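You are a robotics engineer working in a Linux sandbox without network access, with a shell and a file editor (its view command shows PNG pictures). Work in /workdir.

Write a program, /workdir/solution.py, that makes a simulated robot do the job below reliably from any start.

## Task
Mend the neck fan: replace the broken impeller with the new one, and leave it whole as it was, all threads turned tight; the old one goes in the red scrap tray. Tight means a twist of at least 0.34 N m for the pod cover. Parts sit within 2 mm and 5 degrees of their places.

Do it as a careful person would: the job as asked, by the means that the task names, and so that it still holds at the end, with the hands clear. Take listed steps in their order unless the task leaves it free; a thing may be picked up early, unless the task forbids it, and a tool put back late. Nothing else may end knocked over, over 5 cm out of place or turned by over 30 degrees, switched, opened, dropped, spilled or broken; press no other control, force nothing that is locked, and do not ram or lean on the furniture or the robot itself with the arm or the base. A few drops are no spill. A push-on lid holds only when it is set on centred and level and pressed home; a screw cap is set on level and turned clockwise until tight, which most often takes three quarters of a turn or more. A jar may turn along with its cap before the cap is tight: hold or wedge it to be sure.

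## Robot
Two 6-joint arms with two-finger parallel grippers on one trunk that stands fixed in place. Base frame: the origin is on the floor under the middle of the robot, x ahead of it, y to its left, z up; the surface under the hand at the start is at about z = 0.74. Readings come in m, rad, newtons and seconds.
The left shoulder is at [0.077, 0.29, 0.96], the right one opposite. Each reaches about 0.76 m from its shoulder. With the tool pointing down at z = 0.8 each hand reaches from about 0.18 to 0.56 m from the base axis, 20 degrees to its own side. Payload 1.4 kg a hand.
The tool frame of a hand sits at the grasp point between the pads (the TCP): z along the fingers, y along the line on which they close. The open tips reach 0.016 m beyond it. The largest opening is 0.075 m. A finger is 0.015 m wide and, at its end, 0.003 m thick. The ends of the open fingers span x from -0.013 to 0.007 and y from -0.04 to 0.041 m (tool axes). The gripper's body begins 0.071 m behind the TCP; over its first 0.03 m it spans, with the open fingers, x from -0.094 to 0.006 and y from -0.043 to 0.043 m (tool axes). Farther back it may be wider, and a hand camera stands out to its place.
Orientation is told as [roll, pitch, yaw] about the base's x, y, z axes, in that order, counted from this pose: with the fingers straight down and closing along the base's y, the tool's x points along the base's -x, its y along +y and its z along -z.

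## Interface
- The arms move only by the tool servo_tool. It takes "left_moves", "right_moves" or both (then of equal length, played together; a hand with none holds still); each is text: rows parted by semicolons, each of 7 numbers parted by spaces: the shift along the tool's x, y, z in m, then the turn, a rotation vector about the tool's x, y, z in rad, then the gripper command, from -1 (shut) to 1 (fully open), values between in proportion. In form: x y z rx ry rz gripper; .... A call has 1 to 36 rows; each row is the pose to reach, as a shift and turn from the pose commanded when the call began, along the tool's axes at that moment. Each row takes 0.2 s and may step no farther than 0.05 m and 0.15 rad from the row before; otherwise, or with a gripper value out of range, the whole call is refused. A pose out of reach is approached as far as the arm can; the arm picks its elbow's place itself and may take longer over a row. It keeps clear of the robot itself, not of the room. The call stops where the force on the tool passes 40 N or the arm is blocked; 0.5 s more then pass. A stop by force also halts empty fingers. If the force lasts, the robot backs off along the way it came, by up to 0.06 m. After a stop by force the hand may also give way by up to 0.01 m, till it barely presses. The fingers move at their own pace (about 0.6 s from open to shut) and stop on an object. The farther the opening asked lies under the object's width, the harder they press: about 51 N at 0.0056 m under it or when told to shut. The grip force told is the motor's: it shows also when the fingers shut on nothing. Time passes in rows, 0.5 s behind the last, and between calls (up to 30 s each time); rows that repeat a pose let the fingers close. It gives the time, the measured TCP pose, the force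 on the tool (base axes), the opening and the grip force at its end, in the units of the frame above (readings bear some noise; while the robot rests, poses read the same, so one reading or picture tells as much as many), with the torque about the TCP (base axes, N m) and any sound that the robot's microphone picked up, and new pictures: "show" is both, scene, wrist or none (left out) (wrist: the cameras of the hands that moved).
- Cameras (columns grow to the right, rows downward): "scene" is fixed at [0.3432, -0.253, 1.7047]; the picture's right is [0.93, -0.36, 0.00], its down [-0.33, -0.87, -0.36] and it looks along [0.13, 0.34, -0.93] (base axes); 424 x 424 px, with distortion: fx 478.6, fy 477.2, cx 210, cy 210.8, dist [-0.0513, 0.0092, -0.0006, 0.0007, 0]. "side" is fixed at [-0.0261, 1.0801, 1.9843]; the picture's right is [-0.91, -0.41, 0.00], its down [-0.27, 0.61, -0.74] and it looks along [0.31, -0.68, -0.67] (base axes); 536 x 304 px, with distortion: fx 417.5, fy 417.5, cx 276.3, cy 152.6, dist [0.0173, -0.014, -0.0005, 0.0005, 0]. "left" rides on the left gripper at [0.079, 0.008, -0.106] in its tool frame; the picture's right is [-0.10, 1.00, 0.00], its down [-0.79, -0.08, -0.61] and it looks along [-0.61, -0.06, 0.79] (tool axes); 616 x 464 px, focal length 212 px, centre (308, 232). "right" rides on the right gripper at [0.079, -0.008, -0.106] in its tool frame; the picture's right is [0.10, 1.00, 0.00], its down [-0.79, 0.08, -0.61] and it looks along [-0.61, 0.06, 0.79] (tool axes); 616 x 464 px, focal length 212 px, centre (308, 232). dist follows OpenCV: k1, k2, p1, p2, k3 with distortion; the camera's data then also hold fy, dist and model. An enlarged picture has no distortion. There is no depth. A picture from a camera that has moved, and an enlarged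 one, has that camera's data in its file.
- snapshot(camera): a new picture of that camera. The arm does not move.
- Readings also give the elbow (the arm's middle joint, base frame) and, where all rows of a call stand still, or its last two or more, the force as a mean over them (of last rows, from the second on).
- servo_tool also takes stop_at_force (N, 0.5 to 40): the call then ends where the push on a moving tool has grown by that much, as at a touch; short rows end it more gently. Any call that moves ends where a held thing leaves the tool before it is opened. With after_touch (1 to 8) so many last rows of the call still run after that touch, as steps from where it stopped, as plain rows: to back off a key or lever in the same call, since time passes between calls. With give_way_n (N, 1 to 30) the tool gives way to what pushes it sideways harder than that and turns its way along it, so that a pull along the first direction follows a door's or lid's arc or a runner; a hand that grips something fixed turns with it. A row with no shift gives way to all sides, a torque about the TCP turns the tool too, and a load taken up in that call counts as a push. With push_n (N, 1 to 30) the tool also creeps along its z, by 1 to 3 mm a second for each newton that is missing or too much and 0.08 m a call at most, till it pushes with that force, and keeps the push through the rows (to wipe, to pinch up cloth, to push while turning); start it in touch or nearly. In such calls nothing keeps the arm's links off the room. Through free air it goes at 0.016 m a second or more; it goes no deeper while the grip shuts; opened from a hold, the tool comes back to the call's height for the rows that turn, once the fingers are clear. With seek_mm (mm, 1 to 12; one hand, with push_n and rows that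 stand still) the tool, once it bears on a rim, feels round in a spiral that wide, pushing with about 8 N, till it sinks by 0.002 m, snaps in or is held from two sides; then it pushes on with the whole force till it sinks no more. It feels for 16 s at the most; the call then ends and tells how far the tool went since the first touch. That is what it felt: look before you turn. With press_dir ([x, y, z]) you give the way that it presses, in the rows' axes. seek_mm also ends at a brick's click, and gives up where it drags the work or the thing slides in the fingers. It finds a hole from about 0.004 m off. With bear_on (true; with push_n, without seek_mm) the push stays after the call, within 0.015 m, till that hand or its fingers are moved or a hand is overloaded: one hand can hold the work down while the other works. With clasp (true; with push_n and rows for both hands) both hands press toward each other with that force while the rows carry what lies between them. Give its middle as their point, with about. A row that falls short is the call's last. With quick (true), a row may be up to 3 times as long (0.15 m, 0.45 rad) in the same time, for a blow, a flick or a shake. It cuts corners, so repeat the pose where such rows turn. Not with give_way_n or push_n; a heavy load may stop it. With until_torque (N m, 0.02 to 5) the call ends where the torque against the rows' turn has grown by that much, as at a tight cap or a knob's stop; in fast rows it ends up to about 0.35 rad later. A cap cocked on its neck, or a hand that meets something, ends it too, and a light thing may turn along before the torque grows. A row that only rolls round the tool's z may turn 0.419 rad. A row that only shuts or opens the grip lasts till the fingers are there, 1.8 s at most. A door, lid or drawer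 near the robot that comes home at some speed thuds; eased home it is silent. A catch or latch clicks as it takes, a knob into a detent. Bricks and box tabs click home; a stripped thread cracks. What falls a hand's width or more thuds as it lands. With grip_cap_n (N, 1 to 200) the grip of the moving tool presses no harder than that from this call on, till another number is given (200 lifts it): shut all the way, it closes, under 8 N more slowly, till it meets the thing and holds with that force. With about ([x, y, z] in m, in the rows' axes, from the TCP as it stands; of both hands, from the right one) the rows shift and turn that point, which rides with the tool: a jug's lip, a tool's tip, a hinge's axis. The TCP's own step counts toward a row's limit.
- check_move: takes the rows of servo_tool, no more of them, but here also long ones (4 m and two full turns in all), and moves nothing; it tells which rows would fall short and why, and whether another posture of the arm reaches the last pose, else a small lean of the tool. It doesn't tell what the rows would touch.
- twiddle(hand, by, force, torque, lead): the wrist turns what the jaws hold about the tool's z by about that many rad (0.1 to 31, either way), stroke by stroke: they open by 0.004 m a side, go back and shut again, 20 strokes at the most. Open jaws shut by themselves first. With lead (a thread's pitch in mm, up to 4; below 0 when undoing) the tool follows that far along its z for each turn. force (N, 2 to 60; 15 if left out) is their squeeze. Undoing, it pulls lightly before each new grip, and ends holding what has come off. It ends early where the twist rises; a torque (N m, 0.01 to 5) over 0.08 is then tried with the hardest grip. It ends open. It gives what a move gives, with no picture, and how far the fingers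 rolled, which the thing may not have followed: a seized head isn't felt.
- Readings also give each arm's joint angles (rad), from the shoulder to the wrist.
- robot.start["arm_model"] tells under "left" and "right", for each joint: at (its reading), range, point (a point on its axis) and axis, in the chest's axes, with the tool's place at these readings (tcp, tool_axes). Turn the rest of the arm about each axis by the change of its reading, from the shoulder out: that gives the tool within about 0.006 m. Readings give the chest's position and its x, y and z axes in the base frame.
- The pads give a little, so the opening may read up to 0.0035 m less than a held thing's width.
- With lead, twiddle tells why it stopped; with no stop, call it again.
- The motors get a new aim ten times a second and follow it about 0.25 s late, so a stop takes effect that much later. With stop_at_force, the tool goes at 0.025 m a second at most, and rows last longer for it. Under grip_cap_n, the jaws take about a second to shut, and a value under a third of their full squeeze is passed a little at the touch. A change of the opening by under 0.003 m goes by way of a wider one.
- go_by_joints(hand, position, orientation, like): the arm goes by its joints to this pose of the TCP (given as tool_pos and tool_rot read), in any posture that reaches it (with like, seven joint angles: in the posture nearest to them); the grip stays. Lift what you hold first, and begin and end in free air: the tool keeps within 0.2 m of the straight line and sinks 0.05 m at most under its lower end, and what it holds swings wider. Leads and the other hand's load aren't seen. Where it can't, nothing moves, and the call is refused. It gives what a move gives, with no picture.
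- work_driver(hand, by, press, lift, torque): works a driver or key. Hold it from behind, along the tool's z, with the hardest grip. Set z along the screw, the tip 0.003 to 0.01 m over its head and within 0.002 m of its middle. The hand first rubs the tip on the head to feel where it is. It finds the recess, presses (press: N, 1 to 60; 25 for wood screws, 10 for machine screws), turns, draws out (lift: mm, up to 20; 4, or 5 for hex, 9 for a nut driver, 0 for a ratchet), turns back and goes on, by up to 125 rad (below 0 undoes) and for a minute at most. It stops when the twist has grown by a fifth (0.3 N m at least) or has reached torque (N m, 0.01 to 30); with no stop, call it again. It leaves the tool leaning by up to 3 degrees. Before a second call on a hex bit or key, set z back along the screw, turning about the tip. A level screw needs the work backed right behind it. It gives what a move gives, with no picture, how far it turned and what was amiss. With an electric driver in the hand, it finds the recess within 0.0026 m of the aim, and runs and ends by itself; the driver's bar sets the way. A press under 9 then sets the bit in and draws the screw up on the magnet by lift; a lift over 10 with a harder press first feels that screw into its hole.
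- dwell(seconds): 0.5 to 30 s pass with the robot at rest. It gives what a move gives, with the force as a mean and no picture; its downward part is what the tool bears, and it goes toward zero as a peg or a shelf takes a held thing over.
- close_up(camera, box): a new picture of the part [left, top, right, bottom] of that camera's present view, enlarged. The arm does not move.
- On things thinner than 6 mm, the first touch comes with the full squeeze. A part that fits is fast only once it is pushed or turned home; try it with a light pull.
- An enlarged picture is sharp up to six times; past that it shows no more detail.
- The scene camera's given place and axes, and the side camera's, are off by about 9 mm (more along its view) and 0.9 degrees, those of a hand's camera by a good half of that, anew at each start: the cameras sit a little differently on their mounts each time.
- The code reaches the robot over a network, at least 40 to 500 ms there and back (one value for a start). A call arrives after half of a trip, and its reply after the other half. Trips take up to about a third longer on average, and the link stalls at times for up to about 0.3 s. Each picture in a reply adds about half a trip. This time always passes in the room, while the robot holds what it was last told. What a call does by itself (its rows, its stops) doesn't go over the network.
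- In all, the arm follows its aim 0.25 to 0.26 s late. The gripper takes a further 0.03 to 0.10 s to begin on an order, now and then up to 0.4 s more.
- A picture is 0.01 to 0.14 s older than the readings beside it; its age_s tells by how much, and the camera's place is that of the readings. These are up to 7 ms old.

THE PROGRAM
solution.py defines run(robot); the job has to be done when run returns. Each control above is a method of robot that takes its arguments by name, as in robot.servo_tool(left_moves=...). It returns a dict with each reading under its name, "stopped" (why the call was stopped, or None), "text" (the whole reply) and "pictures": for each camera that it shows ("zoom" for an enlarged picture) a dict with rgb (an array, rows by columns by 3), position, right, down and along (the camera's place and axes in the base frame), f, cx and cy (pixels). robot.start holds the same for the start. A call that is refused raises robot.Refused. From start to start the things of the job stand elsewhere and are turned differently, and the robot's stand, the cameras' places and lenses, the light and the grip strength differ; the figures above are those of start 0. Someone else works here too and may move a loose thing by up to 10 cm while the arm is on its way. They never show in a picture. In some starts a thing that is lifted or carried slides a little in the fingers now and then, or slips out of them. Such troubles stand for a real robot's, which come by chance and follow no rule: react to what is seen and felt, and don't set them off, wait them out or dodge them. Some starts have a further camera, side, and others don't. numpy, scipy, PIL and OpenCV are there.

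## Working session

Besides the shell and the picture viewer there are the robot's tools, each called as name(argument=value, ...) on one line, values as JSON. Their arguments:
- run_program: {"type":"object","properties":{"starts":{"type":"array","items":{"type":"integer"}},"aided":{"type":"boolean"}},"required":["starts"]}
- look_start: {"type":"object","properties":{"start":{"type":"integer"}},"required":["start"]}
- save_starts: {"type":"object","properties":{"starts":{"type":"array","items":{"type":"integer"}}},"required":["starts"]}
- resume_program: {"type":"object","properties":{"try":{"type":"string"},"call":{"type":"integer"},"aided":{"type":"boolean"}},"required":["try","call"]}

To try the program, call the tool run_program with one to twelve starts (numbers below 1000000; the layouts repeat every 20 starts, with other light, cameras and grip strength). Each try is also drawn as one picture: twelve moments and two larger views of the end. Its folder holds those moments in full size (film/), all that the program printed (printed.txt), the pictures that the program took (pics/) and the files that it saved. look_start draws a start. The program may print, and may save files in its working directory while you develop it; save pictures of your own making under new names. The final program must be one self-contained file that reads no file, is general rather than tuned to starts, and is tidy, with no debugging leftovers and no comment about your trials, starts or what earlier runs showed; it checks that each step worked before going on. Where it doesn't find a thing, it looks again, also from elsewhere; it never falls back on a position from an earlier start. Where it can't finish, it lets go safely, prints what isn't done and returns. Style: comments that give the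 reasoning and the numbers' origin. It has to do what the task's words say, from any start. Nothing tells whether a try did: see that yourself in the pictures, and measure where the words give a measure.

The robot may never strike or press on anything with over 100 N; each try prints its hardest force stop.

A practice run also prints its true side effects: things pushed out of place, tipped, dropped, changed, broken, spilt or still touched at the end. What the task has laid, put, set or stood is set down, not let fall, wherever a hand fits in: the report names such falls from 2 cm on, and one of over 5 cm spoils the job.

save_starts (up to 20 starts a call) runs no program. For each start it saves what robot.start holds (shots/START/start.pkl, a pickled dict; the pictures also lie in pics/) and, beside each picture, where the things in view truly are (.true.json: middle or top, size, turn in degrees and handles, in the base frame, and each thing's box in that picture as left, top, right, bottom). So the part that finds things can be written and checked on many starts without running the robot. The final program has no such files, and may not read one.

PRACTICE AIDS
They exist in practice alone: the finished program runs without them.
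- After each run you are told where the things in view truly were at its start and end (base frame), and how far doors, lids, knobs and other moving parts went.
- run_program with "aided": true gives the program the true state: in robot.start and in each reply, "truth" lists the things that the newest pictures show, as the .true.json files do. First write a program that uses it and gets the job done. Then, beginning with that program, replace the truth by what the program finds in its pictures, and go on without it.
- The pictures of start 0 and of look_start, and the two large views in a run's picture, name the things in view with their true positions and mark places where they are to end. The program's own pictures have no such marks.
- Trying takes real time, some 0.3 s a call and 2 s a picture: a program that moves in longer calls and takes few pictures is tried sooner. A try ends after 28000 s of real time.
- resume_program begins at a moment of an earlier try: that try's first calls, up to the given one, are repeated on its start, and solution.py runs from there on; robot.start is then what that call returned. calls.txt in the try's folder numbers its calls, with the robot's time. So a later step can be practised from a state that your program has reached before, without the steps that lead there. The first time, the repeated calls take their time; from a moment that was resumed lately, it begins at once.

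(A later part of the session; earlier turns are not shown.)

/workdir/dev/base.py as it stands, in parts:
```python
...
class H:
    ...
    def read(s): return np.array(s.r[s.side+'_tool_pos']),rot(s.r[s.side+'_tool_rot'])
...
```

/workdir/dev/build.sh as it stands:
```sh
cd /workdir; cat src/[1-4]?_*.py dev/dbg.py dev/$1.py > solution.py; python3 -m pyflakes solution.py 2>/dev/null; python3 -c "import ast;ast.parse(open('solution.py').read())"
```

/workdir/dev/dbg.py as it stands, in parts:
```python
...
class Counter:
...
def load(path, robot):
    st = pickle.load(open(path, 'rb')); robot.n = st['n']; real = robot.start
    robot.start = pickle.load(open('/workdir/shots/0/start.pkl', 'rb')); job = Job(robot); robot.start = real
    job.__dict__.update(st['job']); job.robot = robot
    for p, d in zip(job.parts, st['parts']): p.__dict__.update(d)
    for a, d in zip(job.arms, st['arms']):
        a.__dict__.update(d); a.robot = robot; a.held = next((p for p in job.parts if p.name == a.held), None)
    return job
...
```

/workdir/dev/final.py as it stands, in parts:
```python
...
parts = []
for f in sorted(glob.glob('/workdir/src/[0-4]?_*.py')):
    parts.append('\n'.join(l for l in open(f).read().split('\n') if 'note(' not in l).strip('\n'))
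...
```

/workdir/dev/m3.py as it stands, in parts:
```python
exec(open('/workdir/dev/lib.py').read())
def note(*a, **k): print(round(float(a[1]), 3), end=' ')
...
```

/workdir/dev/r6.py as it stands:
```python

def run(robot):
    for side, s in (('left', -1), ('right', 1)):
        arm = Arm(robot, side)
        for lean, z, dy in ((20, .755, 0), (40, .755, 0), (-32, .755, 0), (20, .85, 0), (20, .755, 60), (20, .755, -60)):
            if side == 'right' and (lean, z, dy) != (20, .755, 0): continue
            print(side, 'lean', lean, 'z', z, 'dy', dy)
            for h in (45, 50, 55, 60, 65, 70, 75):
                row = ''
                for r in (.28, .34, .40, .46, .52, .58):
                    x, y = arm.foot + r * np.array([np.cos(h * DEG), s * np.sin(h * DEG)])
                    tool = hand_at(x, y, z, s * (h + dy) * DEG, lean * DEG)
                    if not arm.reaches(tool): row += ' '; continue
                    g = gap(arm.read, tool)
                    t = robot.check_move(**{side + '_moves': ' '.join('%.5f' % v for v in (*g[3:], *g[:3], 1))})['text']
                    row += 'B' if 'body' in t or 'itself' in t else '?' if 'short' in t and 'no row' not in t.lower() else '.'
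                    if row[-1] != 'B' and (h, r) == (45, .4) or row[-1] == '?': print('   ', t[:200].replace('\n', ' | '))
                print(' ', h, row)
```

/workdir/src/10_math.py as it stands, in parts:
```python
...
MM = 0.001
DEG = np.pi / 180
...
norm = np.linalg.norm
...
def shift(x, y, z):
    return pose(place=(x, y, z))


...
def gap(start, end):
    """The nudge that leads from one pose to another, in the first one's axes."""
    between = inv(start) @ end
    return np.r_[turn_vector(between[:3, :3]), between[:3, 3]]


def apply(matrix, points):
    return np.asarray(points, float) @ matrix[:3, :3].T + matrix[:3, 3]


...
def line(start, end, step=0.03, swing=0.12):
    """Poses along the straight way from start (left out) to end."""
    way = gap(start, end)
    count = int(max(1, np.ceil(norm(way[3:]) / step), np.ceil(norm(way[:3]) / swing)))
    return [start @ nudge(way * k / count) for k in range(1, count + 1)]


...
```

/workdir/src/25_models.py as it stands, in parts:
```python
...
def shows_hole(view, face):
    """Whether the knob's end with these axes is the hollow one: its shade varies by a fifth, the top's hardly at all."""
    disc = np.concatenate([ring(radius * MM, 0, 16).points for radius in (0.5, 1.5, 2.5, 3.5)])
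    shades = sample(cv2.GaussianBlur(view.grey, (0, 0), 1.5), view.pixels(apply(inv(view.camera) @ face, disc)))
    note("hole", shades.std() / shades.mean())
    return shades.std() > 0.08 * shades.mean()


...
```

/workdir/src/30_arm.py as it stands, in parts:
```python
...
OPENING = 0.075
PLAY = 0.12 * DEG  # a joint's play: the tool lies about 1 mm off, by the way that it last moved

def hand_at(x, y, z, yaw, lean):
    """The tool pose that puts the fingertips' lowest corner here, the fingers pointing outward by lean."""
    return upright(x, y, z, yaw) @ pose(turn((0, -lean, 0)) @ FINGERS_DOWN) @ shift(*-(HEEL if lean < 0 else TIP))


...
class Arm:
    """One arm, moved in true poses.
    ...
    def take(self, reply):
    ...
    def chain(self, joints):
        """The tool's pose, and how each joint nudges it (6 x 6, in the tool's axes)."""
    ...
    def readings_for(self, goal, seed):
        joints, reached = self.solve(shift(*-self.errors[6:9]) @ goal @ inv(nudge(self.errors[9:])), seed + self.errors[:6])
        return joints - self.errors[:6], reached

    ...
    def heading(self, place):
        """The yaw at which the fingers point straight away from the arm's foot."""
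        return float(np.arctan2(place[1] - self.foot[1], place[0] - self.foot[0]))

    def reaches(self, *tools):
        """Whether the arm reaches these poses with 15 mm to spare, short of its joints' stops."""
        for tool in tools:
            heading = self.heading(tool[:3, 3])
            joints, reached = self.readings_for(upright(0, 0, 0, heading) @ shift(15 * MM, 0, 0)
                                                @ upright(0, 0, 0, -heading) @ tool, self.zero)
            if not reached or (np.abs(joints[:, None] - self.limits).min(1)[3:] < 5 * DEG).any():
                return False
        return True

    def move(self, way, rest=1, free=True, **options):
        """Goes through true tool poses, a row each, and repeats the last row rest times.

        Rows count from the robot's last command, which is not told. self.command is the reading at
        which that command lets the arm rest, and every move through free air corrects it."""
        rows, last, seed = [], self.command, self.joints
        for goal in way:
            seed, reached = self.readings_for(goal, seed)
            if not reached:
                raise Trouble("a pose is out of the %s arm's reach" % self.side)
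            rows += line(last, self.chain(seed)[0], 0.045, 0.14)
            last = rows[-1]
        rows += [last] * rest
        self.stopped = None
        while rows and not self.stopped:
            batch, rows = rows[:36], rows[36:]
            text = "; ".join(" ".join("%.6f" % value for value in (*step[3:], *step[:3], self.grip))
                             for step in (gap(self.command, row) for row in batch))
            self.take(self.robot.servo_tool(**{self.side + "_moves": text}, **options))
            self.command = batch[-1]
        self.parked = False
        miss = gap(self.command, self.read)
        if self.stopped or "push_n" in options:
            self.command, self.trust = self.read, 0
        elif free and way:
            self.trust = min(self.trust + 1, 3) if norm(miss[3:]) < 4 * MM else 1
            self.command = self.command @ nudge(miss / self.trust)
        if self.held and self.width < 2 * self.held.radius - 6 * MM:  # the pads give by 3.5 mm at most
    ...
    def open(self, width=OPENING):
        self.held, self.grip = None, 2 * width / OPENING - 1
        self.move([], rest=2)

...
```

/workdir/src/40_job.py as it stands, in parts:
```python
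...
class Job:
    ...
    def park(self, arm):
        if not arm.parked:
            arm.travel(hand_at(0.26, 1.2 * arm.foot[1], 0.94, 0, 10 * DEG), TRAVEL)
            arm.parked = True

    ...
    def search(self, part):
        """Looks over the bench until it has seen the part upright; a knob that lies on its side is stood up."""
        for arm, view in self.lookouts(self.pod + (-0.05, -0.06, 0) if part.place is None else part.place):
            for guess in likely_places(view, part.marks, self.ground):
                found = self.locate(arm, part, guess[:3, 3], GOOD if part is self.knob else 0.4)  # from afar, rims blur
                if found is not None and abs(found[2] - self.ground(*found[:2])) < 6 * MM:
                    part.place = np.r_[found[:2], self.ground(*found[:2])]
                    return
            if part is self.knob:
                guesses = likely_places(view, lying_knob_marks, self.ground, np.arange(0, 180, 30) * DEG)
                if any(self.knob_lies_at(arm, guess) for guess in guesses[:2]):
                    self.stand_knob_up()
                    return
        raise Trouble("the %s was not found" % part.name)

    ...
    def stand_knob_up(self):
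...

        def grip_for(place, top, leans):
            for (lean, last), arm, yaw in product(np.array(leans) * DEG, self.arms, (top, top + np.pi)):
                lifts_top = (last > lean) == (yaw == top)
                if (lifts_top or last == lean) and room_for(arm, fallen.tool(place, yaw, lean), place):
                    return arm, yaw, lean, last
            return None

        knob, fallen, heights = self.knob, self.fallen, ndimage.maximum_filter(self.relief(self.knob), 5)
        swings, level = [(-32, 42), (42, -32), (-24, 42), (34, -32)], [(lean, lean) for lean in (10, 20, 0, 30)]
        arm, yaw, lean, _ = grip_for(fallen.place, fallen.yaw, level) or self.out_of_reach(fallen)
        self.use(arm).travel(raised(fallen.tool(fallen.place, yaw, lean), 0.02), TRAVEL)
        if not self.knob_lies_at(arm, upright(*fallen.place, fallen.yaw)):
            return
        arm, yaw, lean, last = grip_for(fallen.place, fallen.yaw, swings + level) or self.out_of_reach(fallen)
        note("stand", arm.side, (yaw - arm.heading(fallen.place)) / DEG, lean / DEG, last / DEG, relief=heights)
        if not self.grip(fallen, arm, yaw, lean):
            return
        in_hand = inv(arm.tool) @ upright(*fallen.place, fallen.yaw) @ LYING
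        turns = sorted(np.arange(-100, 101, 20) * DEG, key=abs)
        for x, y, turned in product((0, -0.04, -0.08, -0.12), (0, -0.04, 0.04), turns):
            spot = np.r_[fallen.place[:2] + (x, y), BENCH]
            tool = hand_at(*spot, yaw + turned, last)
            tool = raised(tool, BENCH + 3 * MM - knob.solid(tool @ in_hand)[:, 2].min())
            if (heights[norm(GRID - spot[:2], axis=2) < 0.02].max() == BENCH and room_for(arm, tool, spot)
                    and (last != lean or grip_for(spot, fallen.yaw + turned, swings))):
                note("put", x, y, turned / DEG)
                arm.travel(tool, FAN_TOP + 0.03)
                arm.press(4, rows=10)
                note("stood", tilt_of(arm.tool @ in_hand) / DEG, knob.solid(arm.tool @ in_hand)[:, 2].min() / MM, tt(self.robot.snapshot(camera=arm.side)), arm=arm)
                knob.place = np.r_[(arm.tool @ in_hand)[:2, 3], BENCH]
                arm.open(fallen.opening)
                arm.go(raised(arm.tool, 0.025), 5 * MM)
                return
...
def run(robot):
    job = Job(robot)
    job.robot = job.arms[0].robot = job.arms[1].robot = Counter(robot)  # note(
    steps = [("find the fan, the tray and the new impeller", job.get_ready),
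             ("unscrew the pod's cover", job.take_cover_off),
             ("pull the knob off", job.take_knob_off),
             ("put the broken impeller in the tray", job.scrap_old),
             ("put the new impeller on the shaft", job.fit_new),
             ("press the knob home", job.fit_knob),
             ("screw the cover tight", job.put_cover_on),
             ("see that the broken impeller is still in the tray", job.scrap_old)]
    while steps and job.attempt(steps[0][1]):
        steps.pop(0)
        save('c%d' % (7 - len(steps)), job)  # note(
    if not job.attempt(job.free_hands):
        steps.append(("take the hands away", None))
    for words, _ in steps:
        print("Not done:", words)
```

run_program(starts=[141], aided=true)

```text
start 141: the program ran to its end; ended at 44 s after 224 calls; force stops 0; side effects: none; picture: runs/043_start141/film.png
truly, at the start (base frame, m): new impeller middle [0.312, -0.146, 0.752], turned 43.0 degrees; pod cover middle [0.455, -0.027, 0.78], turned -90.0 degrees; broken impeller middle [0.455, -0.027, 0.768], turned -90.0 degrees; red scrap tray top [0.531, -0.19, 0.744], turned -89.0 degrees; pink fan box middle [0.385, -0.376, 0.778], turned -91.0 degrees; neck fan body middle [0.522, 0.035, 0.769], turned -90.0 degrees; purple fan box middle [0.385, -0.462, 0.778], turned -90.0 degrees; red scrap tray middle [0.531, -0.19, 0.755], turned -89.0 degrees; white lead box middle [0.398, -0.541, 0.76], turned -89.0 degrees; scent pad middle [0.503, 0.355, 0.745], turned -90.0 degrees; shipping label middle [0.568, -0.49, 0.815], turned -90.0 degrees; yellow key middle [0.363, 0.425, 0.745], turned -90.0 degrees; blue cell middle [0.453, 0.423, 0.754], turned -90.0 degrees; scent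 cap middle [0.568, 0.355, 0.745], turned -90.0 degrees; label feeder middle [0.594, -0.49, 0.777], turned -90.0 degrees; white key middle [0.363, 0.48, 0.745], turned -90.0 degrees
truly, at the end (base frame, m): new impeller middle [0.312, -0.146, 0.752], turned 43.0 degrees; pod cover middle [0.455, -0.027, 0.78], turned -90.0 degrees; broken impeller middle [0.455, -0.027, 0.768], turned -90.0 degrees; red scrap tray top [0.531, -0.19, 0.744], turned -89.0 degrees; pink fan box middle [0.385, -0.376, 0.778], turned -91.0 degrees; neck fan body middle [0.522, 0.035, 0.769], turned -90.0 degrees; red scrap tray middle [0.531, -0.19, 0.755], turned -89.0 degrees; purple fan box middle [0.385, -0.462, 0.778], turned -90.0 degrees; white lead box middle [0.398, -0.541, 0.76], turned -89.0 degrees; scent pad middle [0.503, 0.355, 0.745], turned -90.0 degrees; shipping label middle [0.568, -0.49, 0.815], turned -90.0 degrees; yellow key middle [0.363, 0.425, 0.745], turned -90.0 degrees; blue cell middle [0.453, 0.423, 0.754], turned -90.0 degrees; scent cap middle [0.568, 0.355, 0.745], turned -90.0 degrees; label feeder middle [0.594, -0.49, 0.777], turned -90.0 degrees; white key middle [0.363, 0.48, 0.745], turned -90.0 degrees
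hes the last pose from here; it does with the tool turned by [-0.14, -
    right hand would fall short: row 1 (row 1: the arm would meet the other arm; short by 0.16 m and 0.436 rad; no clear posture reaches the last pose from here; it does with the tool turned by [-0.279, -
    right hand would fall short: row 1 (row 1: the arm would meet the other arm; short by 0.208 m and 0.506 rad; no clear posture reaches the last pose from here)
  55 B.??? 
    right hand would fall short: row 1 (row 1: the arm would meet the other arm; short by 0.132 m and 0.419 rad; another posture of the arm reaches the last pose)
    right hand would fall short: row 1 (row 1: the arm would meet the other arm; short by 0.184 m and 0.506 rad; no clear posture reaches the last pose from here; it does with the tool turned by [-0.122, 
    right hand would fall short: row 1 (row 1: the arm would meet the other arm; short by 0.23 m and 0.576 rad; no clear posture reaches the last pose from here; it does with the tool turned by [0.07, -0.
  60 BB??? 
    right hand would fall short: row 1 (row 1: the arm would meet the other arm; short by 0.155 m and 0.489 rad; no clear posture reaches the last pose from here; it does with the tool turned by [-0.244, 
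    right hand would fall short: row 1 (row 1: the arm would meet the other arm; short by 0.204 m and 0.593 rad; another posture of the arm reaches the last pose)
    right hand would fall short: row 1 (row 1: the arm would meet the other arm; short by 0.252 m and 0.646 rad; no clear posture reaches the last pose from here; it does with the tool turned by [0.244, -
  65 BB??? 
    right hand would fall short: row 1 (row 1: the arm would meet the other arm; short by 0.17 m and 0.559 rad; no clear posture reaches the last pose from here)
    right hand would fall short: row 1 (row 1: the arm would meet the other arm; short by 0.222 m and 0.646 rad; no clear posture reaches the last pose from here)
    right hand would fall short: row 1 (row 1: the arm would meet the other arm; short by 0.268 m and 0.716 rad; no clear posture reaches the last pose from here; it does with the tool turned by [-0.227, 
  70 BB??? 
    right hand would fall short: row 1 (row 1: the arm would meet the other arm; short by 0.238 m and 0.698 rad; no clear posture reaches the last pose from here)
    right hand would fall short: row 1 (row 1: the arm would meet the other arm; short by 0.282 m and 0.75 rad; no clear posture reaches the last pose from here)
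  75 BBB??
```

```bash
cd /workdir; python3 - <<'E'
s=open('dev/r6.py').read()
s=s.replace("""    for side, s in (('left', -1), ('right', 1)):
        arm = Arm(robot, side)
""","""    job = Job(robot)
    for arm in job.arms: job.park(arm)
    for side, s in (('left', -1), ('right', 1)):
        arm = job.arms[side == 'left']
""")
s=s.replace("row += 'B' if 'body' in t or 'itself' in t else","row += 'B' if 'body' in t or 'itself' in t else 'A' if 'other arm' in t else")
s=s.replace("if row[-1] != 'B' and (h, r) == (45, .4) or row[-1] == '?': print","if row[-1] == '?' and r == .4: print")
open('dev/r6.py','w').write(s)
E
cat dev/r6.py; sh dev/build.sh r6
```

```text
def run(robot):
    job = Job(robot)
    for arm in job.arms: job.park(arm)
    for side, s in (('left', -1), ('right', 1)):
        arm = job.arms[side == 'left']
        for lean, z, dy in ((20, .755, 0), (40, .755, 0), (-32, .755, 0), (20, .85, 0), (20, .755, 60), (20, .755, -60)):
            if side == 'right' and (lean, z, dy) != (20, .755, 0): continue
            print(side, 'lean', lean, 'z', z, 'dy', dy)
            for h in (45, 50, 55, 60, 65, 70, 75):
                row = ''
                for r in (.28, .34, .40, .46, .52, .58):
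                    x, y = arm.foot + r * np.array([np.cos(h * DEG), s * np.sin(h * DEG)])
                    tool = hand_at(x, y, z, s * (h + dy) * DEG, lean * DEG)
                    if not arm.reaches(tool): row += ' '; continue
                    g = gap(arm.read, tool)
                    t = robot.check_move(**{side + '_moves': ' '.join('%.5f' % v for v in (*g[3:], *g[:3], 1))})['text']
                    row += 'B' if 'body' in t or 'itself' in t else 'A' if 'other arm' in t else '?' if 'short' in t and 'no row' not in t.lower() else '.'
                    if row[-1] == '?' and r == .4: print('   ', t[:200].replace('\n', ' | '))
                print(' ', h, row)
```

run_program(starts=[141], aided=true)

```text
start 141: the program ran to its end; ended at 51 s after 226 calls; force stops 0; side effects: none; picture: runs/044_start141/film.png
truly, at the start (base frame, m): new impeller middle [0.312, -0.146, 0.752], turned 43.0 degrees; pod cover middle [0.455, -0.027, 0.78], turned -90.0 degrees; broken impeller middle [0.455, -0.027, 0.768], turned -90.0 degrees; red scrap tray top [0.531, -0.19, 0.744], turned -89.0 degrees; pink fan box middle [0.385, -0.376, 0.778], turned -91.0 degrees; neck fan body middle [0.522, 0.035, 0.769], turned -90.0 degrees; purple fan box middle [0.385, -0.462, 0.778], turned -90.0 degrees; red scrap tray middle [0.531, -0.19, 0.755], turned -89.0 degrees; white lead box middle [0.398, -0.541, 0.76], turned -89.0 degrees; scent pad middle [0.503, 0.355, 0.745], turned -90.0 degrees; shipping label middle [0.568, -0.49, 0.815], turned -90.0 degrees; yellow key middle [0.363, 0.425, 0.745], turned -90.0 degrees; blue cell middle [0.453, 0.423, 0.754], turned -90.0 degrees; scent cap middle [0.568, 0.355, 0.745],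 turned -90.0 degrees; label feeder middle [0.594, -0.49, 0.777], turned -90.0 degrees; white key middle [0.363, 0.48, 0.745], turned -90.0 degrees
truly, at the end (base frame, m): new impeller middle [0.312, -0.146, 0.752], turned 43.0 degrees; pod cover middle [0.455, -0.027, 0.78], turned -90.0 degrees; broken impeller middle [0.455, -0.027, 0.768], turned -90.0 degrees; red scrap tray top [0.531, -0.19, 0.744], turned -89.0 degrees; pink fan box middle [0.385, -0.376, 0.778], turned -91.0 degrees; purple fan box middle [0.385, -0.462, 0.778], turned -90.0 degrees; yellow key middle [0.363, 0.425, 0.745], turned -90.0 degrees; white key middle [0.363, 0.48, 0.745], turned -90.0 degrees; blue cell middle [0.453, 0.423, 0.754], turned -90.0 degrees; strap eye middle [0.356, 0.535, 0.749], turned -90.0 degrees; white lead box middle [0.398, -0.541, 0.76], turned -89.0 degrees; key board middle [0.453, 0.512, 0.758], turned -90.0 degrees; scent pad middle [0.503, 0.355, 0.745], turned -90.0 degrees; shipping label middle [0.568, -0.49, 0.815], turned -90.0 degrees; scent cap middle [0.568, 0.355, 0.745], turned -90.0 degrees; small rotor middle [0.568, 0.44, 0.751], turned -90.0 degrees
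truly, parts that move: fan carton left bottom flap turns from 90 (shut) to 0 (open) degrees: 0 at the start, 0 to 0 on the way, 0 at the end
left lean 20 z 0.755 dy 0
  45 B.... 
  50 B.... 
  55 B.... 
  60 BB... 
  65 BBB.. 
  70 BBBB. 
  75 BBBBB 
left lean 40 z 0.755 dy 0
  45 B.....
  50 BB....
  55 BB....
  60 BBB...
  65 BBBB..
  70 BBBBB.
  75 BBBBBB
left lean -32 z 0.755 dy 0
  45 .     
  50 .     
  55 .     
  60 B     
  65 B     
  70 B     
  75 B     
left lean 20 z 0.85 dy 0
  45 ..... 
  50 ..... 
  55 ..... 
  60 B.... 
  65 B.... 
  70 BBB.. 
  75 BBBBB 
left lean 20 z 0.755 dy 60
  45 ..... 
  50 B.... 
  55 B.... 
  60 BB... 
  65 BBBB. 
  70 BBBBB 
  75 BBBBB 
left lean 20 z 0.755 dy -60
  45 B.... 
  50 BB... 
  55 BBB.. 
  60 BBBB. 
  65 BBBBB 
  70 BBBBB 
  75 BBBBB 
right lean 20 z 0.755 dy 0
  45 B.... 
  50 B.... 
  55 B.... 
  60 BB... 
  65 BBB.. 
  70 BBBB. 
  75 BBBBB
```

```bash
cd /workdir; cat > dev/r6.py <<'E'

def run(robot):
    job = Job(robot)
    for arm in job.arms: job.park(arm)
    arm = job.arms[0]; rng = np.random.default_rng(0); out = []
    while len(out) < 1500:
        x, y, z = rng.uniform(0.17, 0.38), rng.uniform(-0.35, 0.22), rng.choice([0.745, 0.755, 0.78])
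        lean = rng.choice([8, 14, 20, 20, 20, 28, 36, 42, -32]); dy = rng.uniform(-80, 80) * (rng.random() < .8)
        tool = hand_at(x, y, z, arm.heading((x, y)) + dy * DEG, lean * DEG)
        if not arm.reaches(tool): continue
        g = gap(arm.read, tool)
        t = robot.check_move(right_moves=' '.join('%.5f' % v for v in (*g[3:], *g[:3], 1)))['text']
        out.append((x, y, z, lean, dy, tool, arm.readings_for(tool, arm.zero)[0], t))
    pickle.dump(out, open('body.pkl', 'wb'))
E
sh dev/build.sh r6
```

```text
(no output)
```

run_program(starts=[141], aided=true)

```text
start 141: the program ran to its end; ended at 305 s after 1502 calls; force stops 0; side effects: none; picture: runs/045_start141/film.png
truly, at the start (base frame, m): new impeller middle [0.312, -0.146, 0.752], turned 43.0 degrees; pod cover middle [0.455, -0.027, 0.78], turned -90.0 degrees; broken impeller middle [0.455, -0.027, 0.768], turned -90.0 degrees; red scrap tray top [0.531, -0.19, 0.744], turned -89.0 degrees; pink fan box middle [0.385, -0.376, 0.778], turned -91.0 degrees; neck fan body middle [0.522, 0.035, 0.769], turned -90.0 degrees; purple fan box middle [0.385, -0.462, 0.778], turned -90.0 degrees; red scrap tray middle [0.531, -0.19, 0.755], turned -89.0 degrees; white lead box middle [0.398, -0.541, 0.76], turned -89.0 degrees; scent pad middle [0.503, 0.355, 0.745], turned -90.0 degrees; shipping label middle [0.568, -0.49, 0.815], turned -90.0 degrees; yellow key middle [0.363, 0.425, 0.745], turned -90.0 degrees; blue cell middle [0.453, 0.423, 0.754], turned -90.0 degrees; scent cap middle [0.568, 0.355, 0.745], turned -90.0 degrees; label feeder middle [0.594, -0.49, 0.777], turned -90.0 degrees; white key middle [0.363, 0.48, 0.745], turned -90.0 degrees
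truly, at the end (base frame, m): new impeller middle [0.312, -0.146, 0.752], turned 43.0 degrees; pod cover middle [0.455, -0.027, 0.78], turned -90.0 degrees; broken impeller middle [0.455, -0.027, 0.768], turned -90.0 degrees; red scrap tray top [0.531, -0.19, 0.744], turned -89.0 degrees; pink fan box middle [0.385, -0.376, 0.778], turned -91.0 degrees; purple fan box middle [0.385, -0.462, 0.778], turned -90.0 degrees; yellow key middle [0.363, 0.425, 0.745], turned -90.0 degrees; white key middle [0.363, 0.48, 0.745], turned -90.0 degrees; blue cell middle [0.453, 0.423, 0.754], turned -90.0 degrees; strap eye middle [0.356, 0.535, 0.749], turned -90.0 degrees; white lead box middle [0.398, -0.541, 0.76], turned -89.0 degrees; key board middle [0.453, 0.512, 0.758], turned -90.0 degrees; scent pad middle [0.503, 0.355, 0.745], turned -90.0 degrees; shipping label middle [0.568, -0.49, 0.815], turned -90.0 degrees; scent cap middle [0.568, 0.355, 0.745], turned -90.0 degrees; small rotor middle [0.568, 0.44, 0.751], turned -90.0 degrees
truly, parts that move: fan carton left bottom flap turns from 90 (shut) to 0 (open) degrees: 0 at the start, 0 to 0 on the way, 0 at the end
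```

```bash
cd /workdir; cat > dev/m4.py <<'E'
exec(open('/workdir/dev/lib.py').read())
import collections, re
D = pickle.load(open('runs/045_start141/body.pkl', 'rb'))
kind = lambda t: (re.search(r'row 1: ([^;]*)', t) or [0, 'ok'])[1]
print(collections.Counter(kind(d[-1]) for d in D))
bad = np.array([kind(d[-1]) != 'ok' for d in D])
T = np.array([d[5] for d in D]); J = np.array([d[6] for d in D])
im = np.full((700, 1500, 3), 255, np.uint8)
for k, p in enumerate([(100, 0, -106), (0, 0, -150), (0, 0, 0)]):
    P = np.array([apply(t, np.array(p) * MM) for t in T])
    for q, b, d in zip(P, bad, D):
        cv2.circle(im, (int(k * 500 + q[0] * 1000), int(250 - q[1] * 1000)), 3 if d[3] > 0 else 5, (0, 0, 255) if 'body' in kind(d[-1]) else (255, 0, 0) if b else (0, 180, 0), -1 if d[3] > 0 else 1)
    for x in (0.1, 0.2, 0.3): cv2.line(im, (int(k * 500 + x * 1000), 0), (int(k * 500 + x * 1000), 700), (150,) * 3)
for y in (-0.3, -0.2, -0.1, 0, 0.1, 0.2): cv2.line(im, (0, int(250 - y * 1000)), (1500, int(250 - y * 1000)), (150,) * 3); cv2.putText(im, str(y), (0, int(250 - y * 1000)), 0, .5, (0, 0, 0))
cv2.imwrite('v/a.png', im)
E
python3 dev/m4.py
```

```text
Counter({'ok': 884, "the arm would meet the robot's body": 616})
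```

View /workdir/v/a.png

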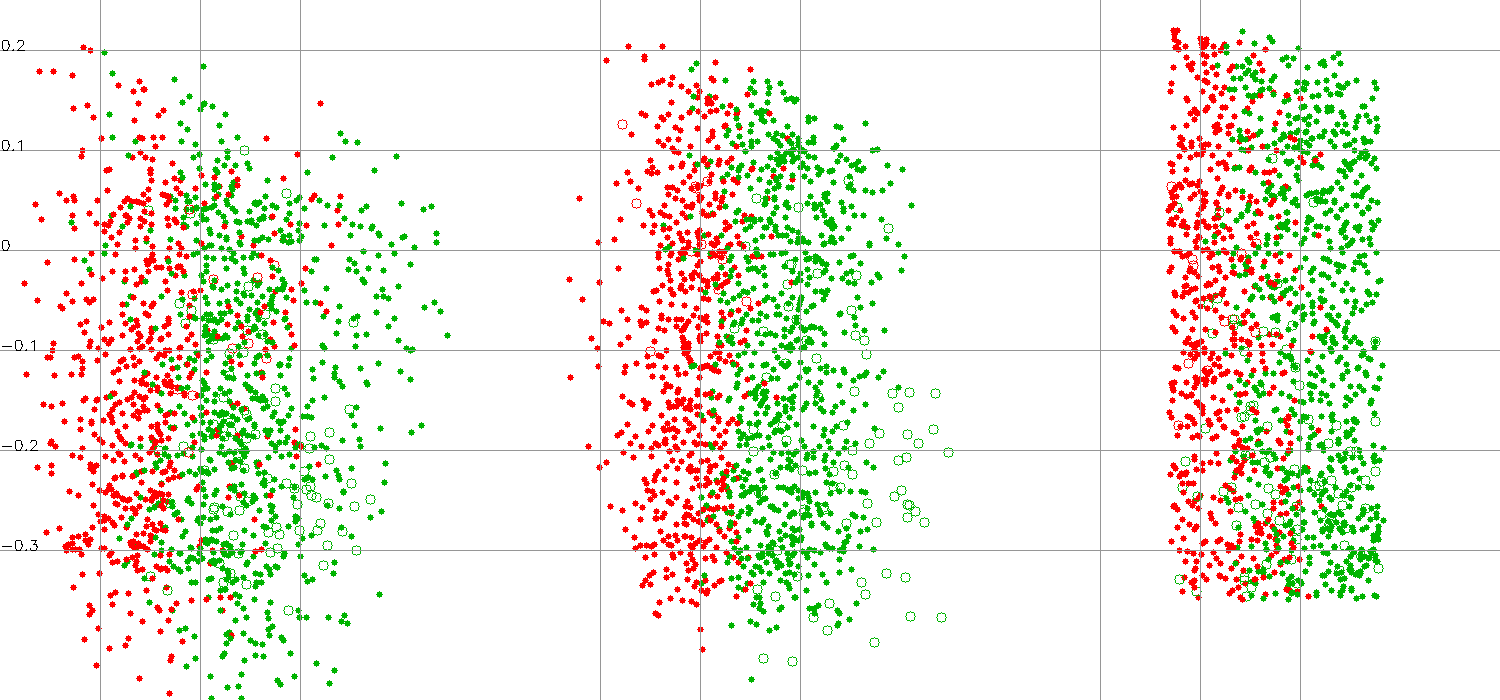

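```bash
cd /workdir; cat >> dev/m4.py <<'E'
for wz in (-150, -180, -210):
  W = np.array([apply(t, np.array((0, 0, wz)) * MM) for t in T]); C = np.array([apply(t, np.array((100, 0, -106)) * MM) for t in T])
  for a in (0.22, 0.23, 0.24, 0.25, 0.26):
    print(wz, a, [(b, int((bad & ok).sum()), int((~bad & ~ok).sum())) for b in (0.17, 0.18, 0.19, 0.2, 0.21) for ok in [(W[:, 0] > a) & (C[:, 0] > b)]])
W = np.array([apply(t, np.array((0, 0, -150)) * MM) for t in T])
ok = (W[:, 0] > .245) & (C[:, 0] > .2)
for i in np.where(bad & ok)[0]: print(np.array(D[i][:5]), W[i], C[i], J[i] / DEG, D[i][-1][75:110])
E
python3 dev/m4.py
```

```text
Counter({'ok': 884, "the arm would meet the robot's body": 616})
-150 0.22 [(0.17, 63, 75), (0.18, 55, 99), (0.19, 51, 134), (0.2, 49, 174), (0.21, 49, 241)]
-150 0.23 [(0.17, 41, 96), (0.18, 39, 115), (0.19, 36, 147), (0.2, 35, 180), (0.21, 35, 242)]
-150 0.24 [(0.17, 28, 137), (0.18, 27, 151), (0.19, 26, 178), (0.2, 25, 207), (0.21, 25, 259)]
-150 0.25 [(0.17, 19, 175), (0.18, 18, 185), (0.19, 18, 205), (0.2, 18, 227), (0.21, 18, 270)]
-150 0.26 [(0.17, 11, 238), (0.18, 11, 243), (0.19, 11, 259), (0.2, 11, 275), (0.21, 11, 307)]
-180 0.22 [(0.17, 61, 91), (0.18, 59, 113), (0.19, 57, 143), (0.2, 56, 178), (0.21, 56, 242)]
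-180 0.23 [(0.17, 40, 128), (0.18, 39, 142), (0.19, 38, 169), (0.2, 37, 196), (0.21, 37, 248)]
-180 0.24 [(0.17, 33, 172), (0.18, 32, 183), (0.19, 32, 203), (0.2, 31, 227), (0.21, 31, 271)]
-180 0.25 [(0.17, 25, 224), (0.18, 25, 230), (0.19, 25, 246), (0.2, 24, 263), (0.21, 24, 296)]
-180 0.26 [(0.17, 14, 281), (0.18, 14, 285), (0.19, 14, 293), (0.2, 14, 305), (0.21, 14, 330)]
-210 0.22 [(0.17, 63, 128), (0.18, 61, 145), (0.19, 60, 171), (0.2, 59, 198), (0.21, 59, 252)]
-210 0.23 [(0.17, 46, 160), (0.18, 44, 171), (0.19, 44, 194), (0.2, 43, 217), (0.21, 43, 262)]
-210 0.24 [(0.17, 34, 221), (0.18, 34, 227), (0.19, 34, 244), (0.2, 33, 262), (0.21, 33, 294)]
-210 0.25 [(0.17, 28, 265), (0.18, 28, 270), (0.19, 28, 279), (0.2, 27, 290), (0.21, 27, 315)]
-210 0.26 [(0.17, 20, 329), (0.18, 20, 331), (0.19, 20, 336), (0.2, 19, 340), (0.21, 19, 356)]
[ 0.25 -0.11  0.74 20.   76.23] [ 0.28 -0.15  0.9 ] [ 0.32 -0.21  0.83] [ 42.81  20.19 136.11  19.81  70.37 -78.54] ody; short by 0.017 m and 0.122 rad
[ 0.25  0.15  0.74 20.   66.02] [0.29 0.11 0.9 ] [0.34 0.05 0.83] [ 65.14  56.5   70.3   45.3   71.57 -66.31] ody; short by 0.036 m and 0.157 rad
[ 0.19  0.07  0.76 42.   62.46] [ 0.26 -0.01  0.88] [ 0.29 -0.04  0.78] [ 58.97  34.28 115.54  16.55  49.88 -69.39] ody; short by 0.134 m and 0.681 rad
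[ 0.23  0.08  0.76 20.   77.24] [0.27 0.05 0.91] [0.33 0.   0.84] [ 64.32  42.22  94.7   39.18  70.38 -78.52] ody; short by 0.072 m and 0.384 rad
[ 0.22  0.09  0.74 36.   55.35] [0.27 0.01 0.88] [ 0.3  -0.03  0.79] [ 59.48  38.39 109.01  14.55  58.31 -58.21] ody; short by 0.047 m and 0.209 rad
[ 0.24  0.08  0.76 20.   42.85] [0.25 0.03 0.91] [ 0.28 -0.04  0.84] [ 63.91  39.34 100.59  25.46  76.2  -42.46] ody; short by 0.026 m and 0.105 rad
[ 0.23  0.04  0.76 20.   54.62] [ 0.25 -0.01  0.91] [ 0.29 -0.08  0.84] [ 61.68  33.17 111.36  24.1   73.44 -54.79] ody; short by 0.05 m and 0.227 rad;
[ 0.23 -0.1   0.74 14.   78.66] [ 0.25 -0.13  0.91] [ 0.3  -0.2   0.84] [ 50.87  18.73 138.22  19.97  76.34 -77.13] ody; short by 0.063 m and 0.419 rad
[ 0.22  0.12  0.76 36.   75.89] [0.29 0.07 0.89] [0.34 0.04 0.8 ] [ 61.31  48.35  86.22  41.27  54.21 -82.92] ody; short by 0.022 m and 0.105 rad
[ 0.18  0.02  0.78 42.   67.33] [ 0.26 -0.05  0.91] [ 0.29 -0.08  0.81] [ 55.01  24.62 123.73  23.98  48.58 -78.49] ody; short by 0.118 m and 0.698 rad
[ 0.22  0.02  0.76 20.   79.49] [ 0.26 -0.01  0.91] [ 0.32 -0.05  0.84] [ 61.94  32.61 111.93  32.48  70.22 -81.25] ody; short by 0.088 m and 0.524 rad
[ 0.21  0.02  0.76 42.   43.91] [ 0.25 -0.08  0.88] [ 0.26 -0.12  0.78] [ 53.21  24.16 136.16  -7.58  56.73 -46.8 ] ody; short by 0.094 m and 0.436 rad
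[ 0.18  0.13  0.74 42.   75.36] [0.27 0.07 0.87] [0.31 0.05 0.77] [ 63.19  49.25  89.3   38.07  48.12 -84.95] ody; short by 0.156 m and 0.768 rad
[ 0.19  0.03  0.76 42.   53.93] [ 0.25 -0.06  0.88] [ 0.27 -0.1   0.78] [ 55.43  26.8  129.95   3.4   52.2  -59.51] ody; short by 0.127 m and 0.628 rad
[ 0.26  0.15  0.74  8.   52.73] [0.27 0.14 0.91] [0.31 0.05 0.85] [ 68.08  65.06  53.65  56.18  83.84 -50.22] ody; short by 0.011 m and 0.035 rad
[ 0.2  -0.09  0.76 28.   76.71] [ 0.25 -0.14  0.9 ] [ 0.29 -0.19  0.82] [ 47.11  15.32 141.19  21.36  62.08 -85.46] ody; short by 0.081 m and 0.576 rad
[ 0.21  0.03  0.76 42.   74.72] [ 0.29 -0.03  0.88] [ 0.33 -0.06  0.78] [ 52.64  35.25 113.1   29.82  48.04 -87.26] ody; short by 0.019 m and 0.122 rad
[ 0.25  0.12  0.74 20.   68.91] [0.28 0.08 0.9 ] [0.34 0.03 0.83] [ 64.06  50.4   82.06  40.66  71.18 -69.47] ody; short by 0.044 m and 0.192 rad
[ 0.22  0.19  0.78 20.   57.09] [0.25 0.16 0.94] [0.3  0.1  0.86] [ 71.24  60.46  54.46  54.31  73.06 -56.84] ody; short by 0.085 m and 0.332 rad
[ 0.22  0.12  0.78 20.   65.09] [0.25 0.08 0.94] [0.31 0.02 0.86] [ 67.78  43.41  86.17  42.27  71.68 -65.49] ody; short by 0.074 m and 0.349 rad
[ 0.21  0.2   0.74 20.   79.82] [0.25 0.18 0.9 ] [0.32 0.15 0.83] [ 72.37  70.44  42.63  63.81  70.24 -80.84] ody; short by 0.172 m and 0.768 rad
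[ 0.21 -0.06  0.74 36.   66.44] [ 0.26 -0.13  0.88] [ 0.3  -0.18  0.79] [ 44.7   21.64 138.31  12.51  54.7  -77.1 ] ody; short by 0.053 m and 0.332 rad
```

```bash
cd /workdir; cat >> dev/m4.py <<'E'
print('rule')
for t0, a, b in product((0.27, 0.29), (0.26, 0.27, 0.28), (0.21, 0.22)):
    ok = (T[:, 0, 3] > t0) & (W[:, 0] > a) & (C[:, 0] > b); print(t0, a, b, (bad & ok).sum(), end=' | ')
E
python3 dev/m4.py | tail -1; cat > dev/ed.py <<'E'
def sub(f, a, b, n=1):
    s = open(f).read(); assert s.count(a) >= 1, a; assert n is None or s.count(a) == n, (a, s.count(a)); open(f, 'w').write(s.replace(a, b))
def between(f, a, b, new):
    s = open(f).read(); i = s.index(a); j = s.index(b, i) if b else len(s); open(f, 'w').write(s[:i] + new + s[j:])
P, M, J, A, V = ['/workdir/src/' + n for n in ('27_plan.py', '25_models.py', '40_job.py', '30_arm.py', '20_view.py')]
E
python3 - <<'E'
exec(open('/workdir/dev/ed.py').read())
sub(A, '''PLAY = 0.12 * DEG''', '''# The fingertips, the wrist and the camera in the tool's axes, and how far ahead each is sure to clear the trunk.
HAND_ENDS, CLEAR_OF_TRUNK = np.array([[0, 0, 0], [0, 0, -0.15], [0.1, 0, -0.106]]), np.array([0.29, 0.28, 0.22])
PLAY = 0.12 * DEG''')
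between(A, '    def reaches(self', '    def move(self', '''    def reaches(self, *tools):
        """Whether the arm reaches these poses with 15 mm to spare, short of its joints' stops and of the trunk."""
        for tool in tools:
            heading = self.heading(tool[:3, 3])
            farther = shift(15 * MM * np.cos(heading), 15 * MM * np.sin(heading), 0) @ tool
            joints, reached = self.readings_for(farther, self.zero)
            if not reached or (np.abs(joints[:, None] - self.limits).min(1)[3:] < 5 * DEG).any():
                return False
        return not any(self.meets_trunk(tool) for tool in tools)

    def meets_trunk(self, tool):
        """Only the robot knows its own shape, so it is asked about poses near it, with 6 mm to spare."""
        if (apply(tool, HAND_ENDS)[:, 0] > CLEAR_OF_TRUNK).all():
            return False
        nearer = self.chain(self.readings_for(shift(-6 * MM, 0, 0) @ tool, self.zero)[0])[0]
        return "body" in self.robot.check_move(**self.worded([nearer]))["text"]

    def worded(self, rows):
        """Poses, as the robot reads them, in the form that its controls take."""
        steps = (gap(self.command, row) for row in rows)
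        return {self.side + "_moves": "; ".join(" ".join("%.6f" % value for value in (*step[3:], *step[:3], self.grip))
                                                for step in steps)}

''')
sub(A, '''            text = "; ".join(" ".join("%.6f" % value for value in (*step[3:], *step[:3], self.grip))
                             for step in (gap(self.command, row) for row in batch))
            self.take(self.robot.servo_tool(**{self.side + "_moves": text}, **options))
''', '''            self.take(self.robot.servo_tool(**self.worded(batch), **options))
''')
sub(J, '''        def grip_for(place, top, leans):
            for (lean, last), arm, yaw in product(np.array(leans) * DEG, self.arms, (top, top + np.pi)):
''', '''        def grip_for(arms, place, top, leans):
            for arm, (lean, last), yaw in product(arms, np.array(leans) * DEG, (top, top + np.pi)):
''')
sub(J, '''        arm, yaw, lean, _ = grip_for(fallen.place''', '''        arms = sorted(self.arms, key=lambda arm: norm(arm.foot - fallen.place[:2]))
        arm, yaw, lean, _ = grip_for(arms, fallen.place''')
sub(J, '''grip_for(fallen.place, fallen.yaw, swings + level)''', '''grip_for(arms, fallen.place, fallen.yaw, swings + level)''')
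sub(J, '''grip_for(spot, fallen.yaw + turned, swings)''', '''grip_for([arm], spot, fallen.yaw + turned, swings)''')
sub(J, '''for guess in guesses[:2]):''', '''for guess in guesses):''')
sub(M, "shades.std() > 0.08 * shades.mean()", "shades.std() > 0.12 * shades.mean()")
sub(M, "its shade varies by a fifth, the top's hardly at all", "its shade varies by a third, the top's hardly at all")
E
sh dev/build.sh r5
```

```text
0.27 0.26 0.21 0 | 0.27 0.26 0.22 0 | 0.27 0.27 0.21 0 | 0.27 0.27 0.22 0 | 0.27 0.28 0.21 0 | 0.27 0.28 0.22 0 | 0.29 0.26 0.21 0 | 0.29 0.26 0.22 0 | 0.29 0.27 0.21 0 | 0.29 0.27 0.22 0 | 0.29 0.28 0.21 0 | 0.29 0.28 0.22 0 | 
```

resume_program(try="035_start141", call=150, aided=true)

```text
start 141: the program ran to its end; ended at 977 s after 435 calls; force stops 0; side effects: none; picture: runs/046_start141/film.png
truly, at the start (base frame, m): new impeller middle [0.312, -0.146, 0.752], turned 43.0 degrees; pod cover middle [0.455, -0.027, 0.78], turned -90.0 degrees; broken impeller middle [0.455, -0.027, 0.768], turned -90.0 degrees; red scrap tray top [0.531, -0.19, 0.744], turned -89.0 degrees; pink fan box middle [0.385, -0.376, 0.778], turned -91.0 degrees; neck fan body middle [0.522, 0.035, 0.769], turned -90.0 degrees; purple fan box middle [0.385, -0.462, 0.778], turned -90.0 degrees; red scrap tray middle [0.531, -0.19, 0.755], turned -89.0 degrees; white lead box middle [0.398, -0.541, 0.76], turned -89.0 degrees; scent pad middle [0.503, 0.355, 0.745], turned -90.0 degrees; shipping label middle [0.568, -0.49, 0.815], turned -90.0 degrees; yellow key middle [0.363, 0.425, 0.745], turned -90.0 degrees; blue cell middle [0.453, 0.423, 0.754], turned -90.0 degrees; scent cap middle [0.568, 0.355, 0.745], turned -90.0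 degrees; label feeder middle [0.594, -0.49, 0.777], turned -90.0 degrees; white key middle [0.363, 0.48, 0.745], turned -90.0 degrees
truly, at the end (base frame, m): new impeller middle [0.456, -0.027, 0.768], turned 47.0 degrees; retaining knob middle [0.459, -0.101, 0.75], turned 3.0 degrees; pod cover middle [0.358, -0.048, 0.752], turned 75.0 degrees; broken impeller middle [0.532, -0.192, 0.756], turned -112.0 degrees; red scrap tray top [0.531, -0.19, 0.744], turned -89.0 degrees; red scrap tray middle [0.531, -0.19, 0.755], turned -89.0 degrees; neck fan body middle [0.522, 0.035, 0.769], turned -90.0 degrees; yellow key middle [0.363, 0.425, 0.745], turned -90.0 degrees; white key middle [0.363, 0.48, 0.745], turned -90.0 degrees; blue cell middle [0.453, 0.423, 0.754], turned -90.0 degrees; pink fan box middle [0.385, -0.376, 0.778], turned -91.0 degrees; strap eye middle [0.356, 0.535, 0.749], turned -90.0 degrees; key board middle [0.453, 0.512, 0.758], turned -90.0 degrees; scent pad middle [0.503, 0.355, 0.745], turned -90.0 degrees; leaflet middle [0.79, -0.095, 0.873], turned -87.0 degrees; scent cap middle [0.568, 0.355, 0.745], turned -90.0 degrees
30 True True knob:459,-101,750 y-70 t0
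0 False True knob:459,-100,750 y25 t0
-60 True True knob:459,-99,750 y11 t0
60 False True knob:458,-99,750 y62 t0
0 True True knob:459,-101,750 y3 t0
```

```bash
cd /workdir; grep -E "TOPPLED|stood|stand | put |hole| lying |TROUBLE|!" runs/046_start141/log.txt | sed 's/cov:[^ ]* y[^ ]* t[^ ]*//; s/old:.*tray:[^ ]* y[^ ]* t[^ ]*//; s/  */ /g' | cut -c1-170; grep -c check_move runs/046_start141/calls.txt
```

```text
164 t266 TOPPLED 57.9653 True knob:461,-92,747 y-32 t90 
173 t274 lying [452.11 -83.51 737.46] 58.5769 [85] 0.97 || knob:461,-92,747 y-32 t90 
173 t274 hole 0.11460273
175 t286 lying [446.88 -89.25 737.27] -121.8597 [65] 0.74 || knob:461,-92,747 y-32 t90 
175 t286 hole 0.3057942
175 t286 stand right 28.9626 30.0 30.0
186 t302 put -0.04 -0.04 60.0
189 t310 stood 89.7174 735.9782 knob:429,-129,746 y27 t90 | F [-3.9 -1.3 7.2] Mz -0.01 w 0.0121 tcp [ 413.96 -118.88 757.01] cmd-read [0. 0. 0.]
200 t324 lying [ 388.81 -427.65 739.67] 89.1577 [26] 0.3 || knob:429,-129,747 y27 t90 
201 t324 lying [ 414.51 -121.34 736.62] 117.4207 [78] 0.89 || knob:429,-129,747 y27 t90 
201 t324 hole 0.058706462
203 t338 lying [ 414.94 -119.45 737.38] 117.186 [79] 0.9 || knob:429,-129,747 y27 t90 
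203 t338 hole 0.4386146
203 t338 stand right 90.1885 -24.0 42.0
230 t374 put 0 0 -20.0
233 t382 stood 22.8383 738.5796 knob:425,-123,752 y-69 t23 | F [-1.4 -1.3 7.6] Mz 0.02 w 0.0119 tcp [ 412.39 -122.11 761.08] cmd-read [0. 0. 0.]
270 t436 TOPPLED 28.016 False knob:450,-108,747 y-57 t90 
279 t444 lying [ 434.69 -105.47 736.84] -147.0838 [83] 0.94 || knob:450,-108,747 y-57 t90 
279 t444 hole 0.06222717
281 t455 lying [ 434.05 -104.99 737.77] -147.0587 [68] 0.77 || knob:450,-108,747 y-57 t90 
281 t455 hole 0.025292234
281 t455 stand right 5.3718 42.0 -32.0
290 t469 put 0 -0.04 100.0
293 t478 stood 16.0062 744.1575 knob:451,-152,758 y23 t16 | F [-2.7 -2.9 8.3] Mz 0.09 w 0.0121 tcp [ 432.93 -138.65 768.26] cmd-read [0. 0. 0.]
333 t537 TOPPLED -31.8828 True knob:466,-102,747 y59 t90 
342 t546 lying [458.31 -99.93 737.08] -30.9775 [73] 0.83 || knob:466,-102,747 y59 t90 
342 t546 hole 0.16429007
344 t558 lying [458.3 -98.6 738.1] -31.5416 [71] 0.81 || knob:466,-102,747 y59 t90 
344 t558 hole 0.5535647
344 t558 stand right -58.397 30.0 30.0
353 t571 put -0.04 0 -20.0
356 t578 stood 90.3665 737.3474 knob:426,-100,747 y39 t90 | F [-2.3 -1. 6.4] Mz -0.02 w 0.0121 tcp [416.4 -97.2 756.87] cmd-read [0. 0. 0.]
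368 t593 lying [418.07 -98.08 736.53] -50.1665 [82] 0.93 || knob:426,-100,746 y39 t90 
368 t593 hole 0.09423114
370 t607 lying [417.9 -97.38 738.33] -49.7233 [62] 0.7 || knob:426,-100,746 y39 t90 
370 t607 hole 0.0406228
370 t607 stand right -79.273 10.0 10.0
380 t626 put 0 0 -20.0
383 t632 stood 90.0061 735.9829 knob:429,-98,746 y21 t90 | F [-2.7 -2. 8.4] Mz 0.02 w 0.0117 tcp [ 418.18 -100.32 755.47] cmd-read [0. 0. 0.]
395 t648 lying [418.42 -98.23 736.15] -68.4477 [88] 1.0 || knob:429,-98,746 y21 t90 
395 t648 hole 0.05127171
397 t661 lying [419.05 -97.02 738.51] -68.1108 [63] 0.72 || knob:429,-98,746 y21 t90 
397 t661 hole 0.045389283
397 t661 stand right 82.3755 34.0 -32.0
406 t675 put 0 0 20.0
409 t683 stood 24.5103 744.5233 knob:431,-105,757 y11 t25 | F [ 0. -0.8 7.5] Mz -0.11 w 0.0122 tcp [413.92 -92.33 768.03] cmd-read [0. 0. 0.]
449 t744 TOPPLED 88.0941 False knob:457,-106,747 y-4 t90 
463 t758 lying [ 444.97 -106.16 738.28] -93.7772 [71] 0.81 || knob:457,-106,747 y-4 t90 
463 t758 hole 0.024702353
465 t771 lying [ 445.32 -104.89 738.4 ] -93.8031 [64] 0.73 || knob:457,-106,747 y-4 t90 
465 t771 hole 0.03017275
465 t771 stand right 59.3082 34.0 -32.0
474 t785 put 0 0 60.0
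477 t793 stood 24.0771 745.7594 knob:461,-111,758 y62 t24 | F [-1.6 -1.3 6.4] Mz 0.01 w 0.012 tcp [ 443.2 -100.77 768.78] cmd-read [0. 0. 0.]
515 t849 TOPPLED 28.1508 True knob:465,-97,747 y115 t90 
524 t856 lying [458.02 -90.32 737.29] 25.1846 [80] 0.91 || knob:465,-97,747 y115 t90 
524 t856 hole 0.1828753
526 t868 lying [457.6 -89.05 736.51] 24.8155 [68] 0.77 || knob:465,-97,747 y115 t90 
526 t868 hole 0.38593668
526 t868 stand right -3.1645 10.0 10.0
535 t881 put -0.04 0 -80.0
538 t889 stood 90.2138 736.6183 knob:429,-91,746 y36 t91 | F [-2.9 -1.7 7.3] Mz 0.0 w 0.0117 tcp [420.45 -90.89 756.84] cmd-read [0. 0. 0.]
550 t904 lying [420.81 -89.5 736.74] -54.7226 [84] 0.95 || knob:429,-91,746 y35 t90 
550 t904 hole 0.074701354
552 t916 lying [419.57 -89.04 737.73] -55.1306 [85] 0.97 || knob:429,-91,746 y35 t90 
552 t916 hole 0.4003025
552 t916 stand right 94.4366 34.0 -32.0
562 t936 put 0 0 20.0
565 t943 stood 24.2439 744.3288 knob:432,-96,758 y9 t24 | F [-4.7 -3.2 12.3] Mz 0.15 w 0.0121 tcp [414.2 -84.93 768.94] cmd-read [0. 0. 0.]
0
```

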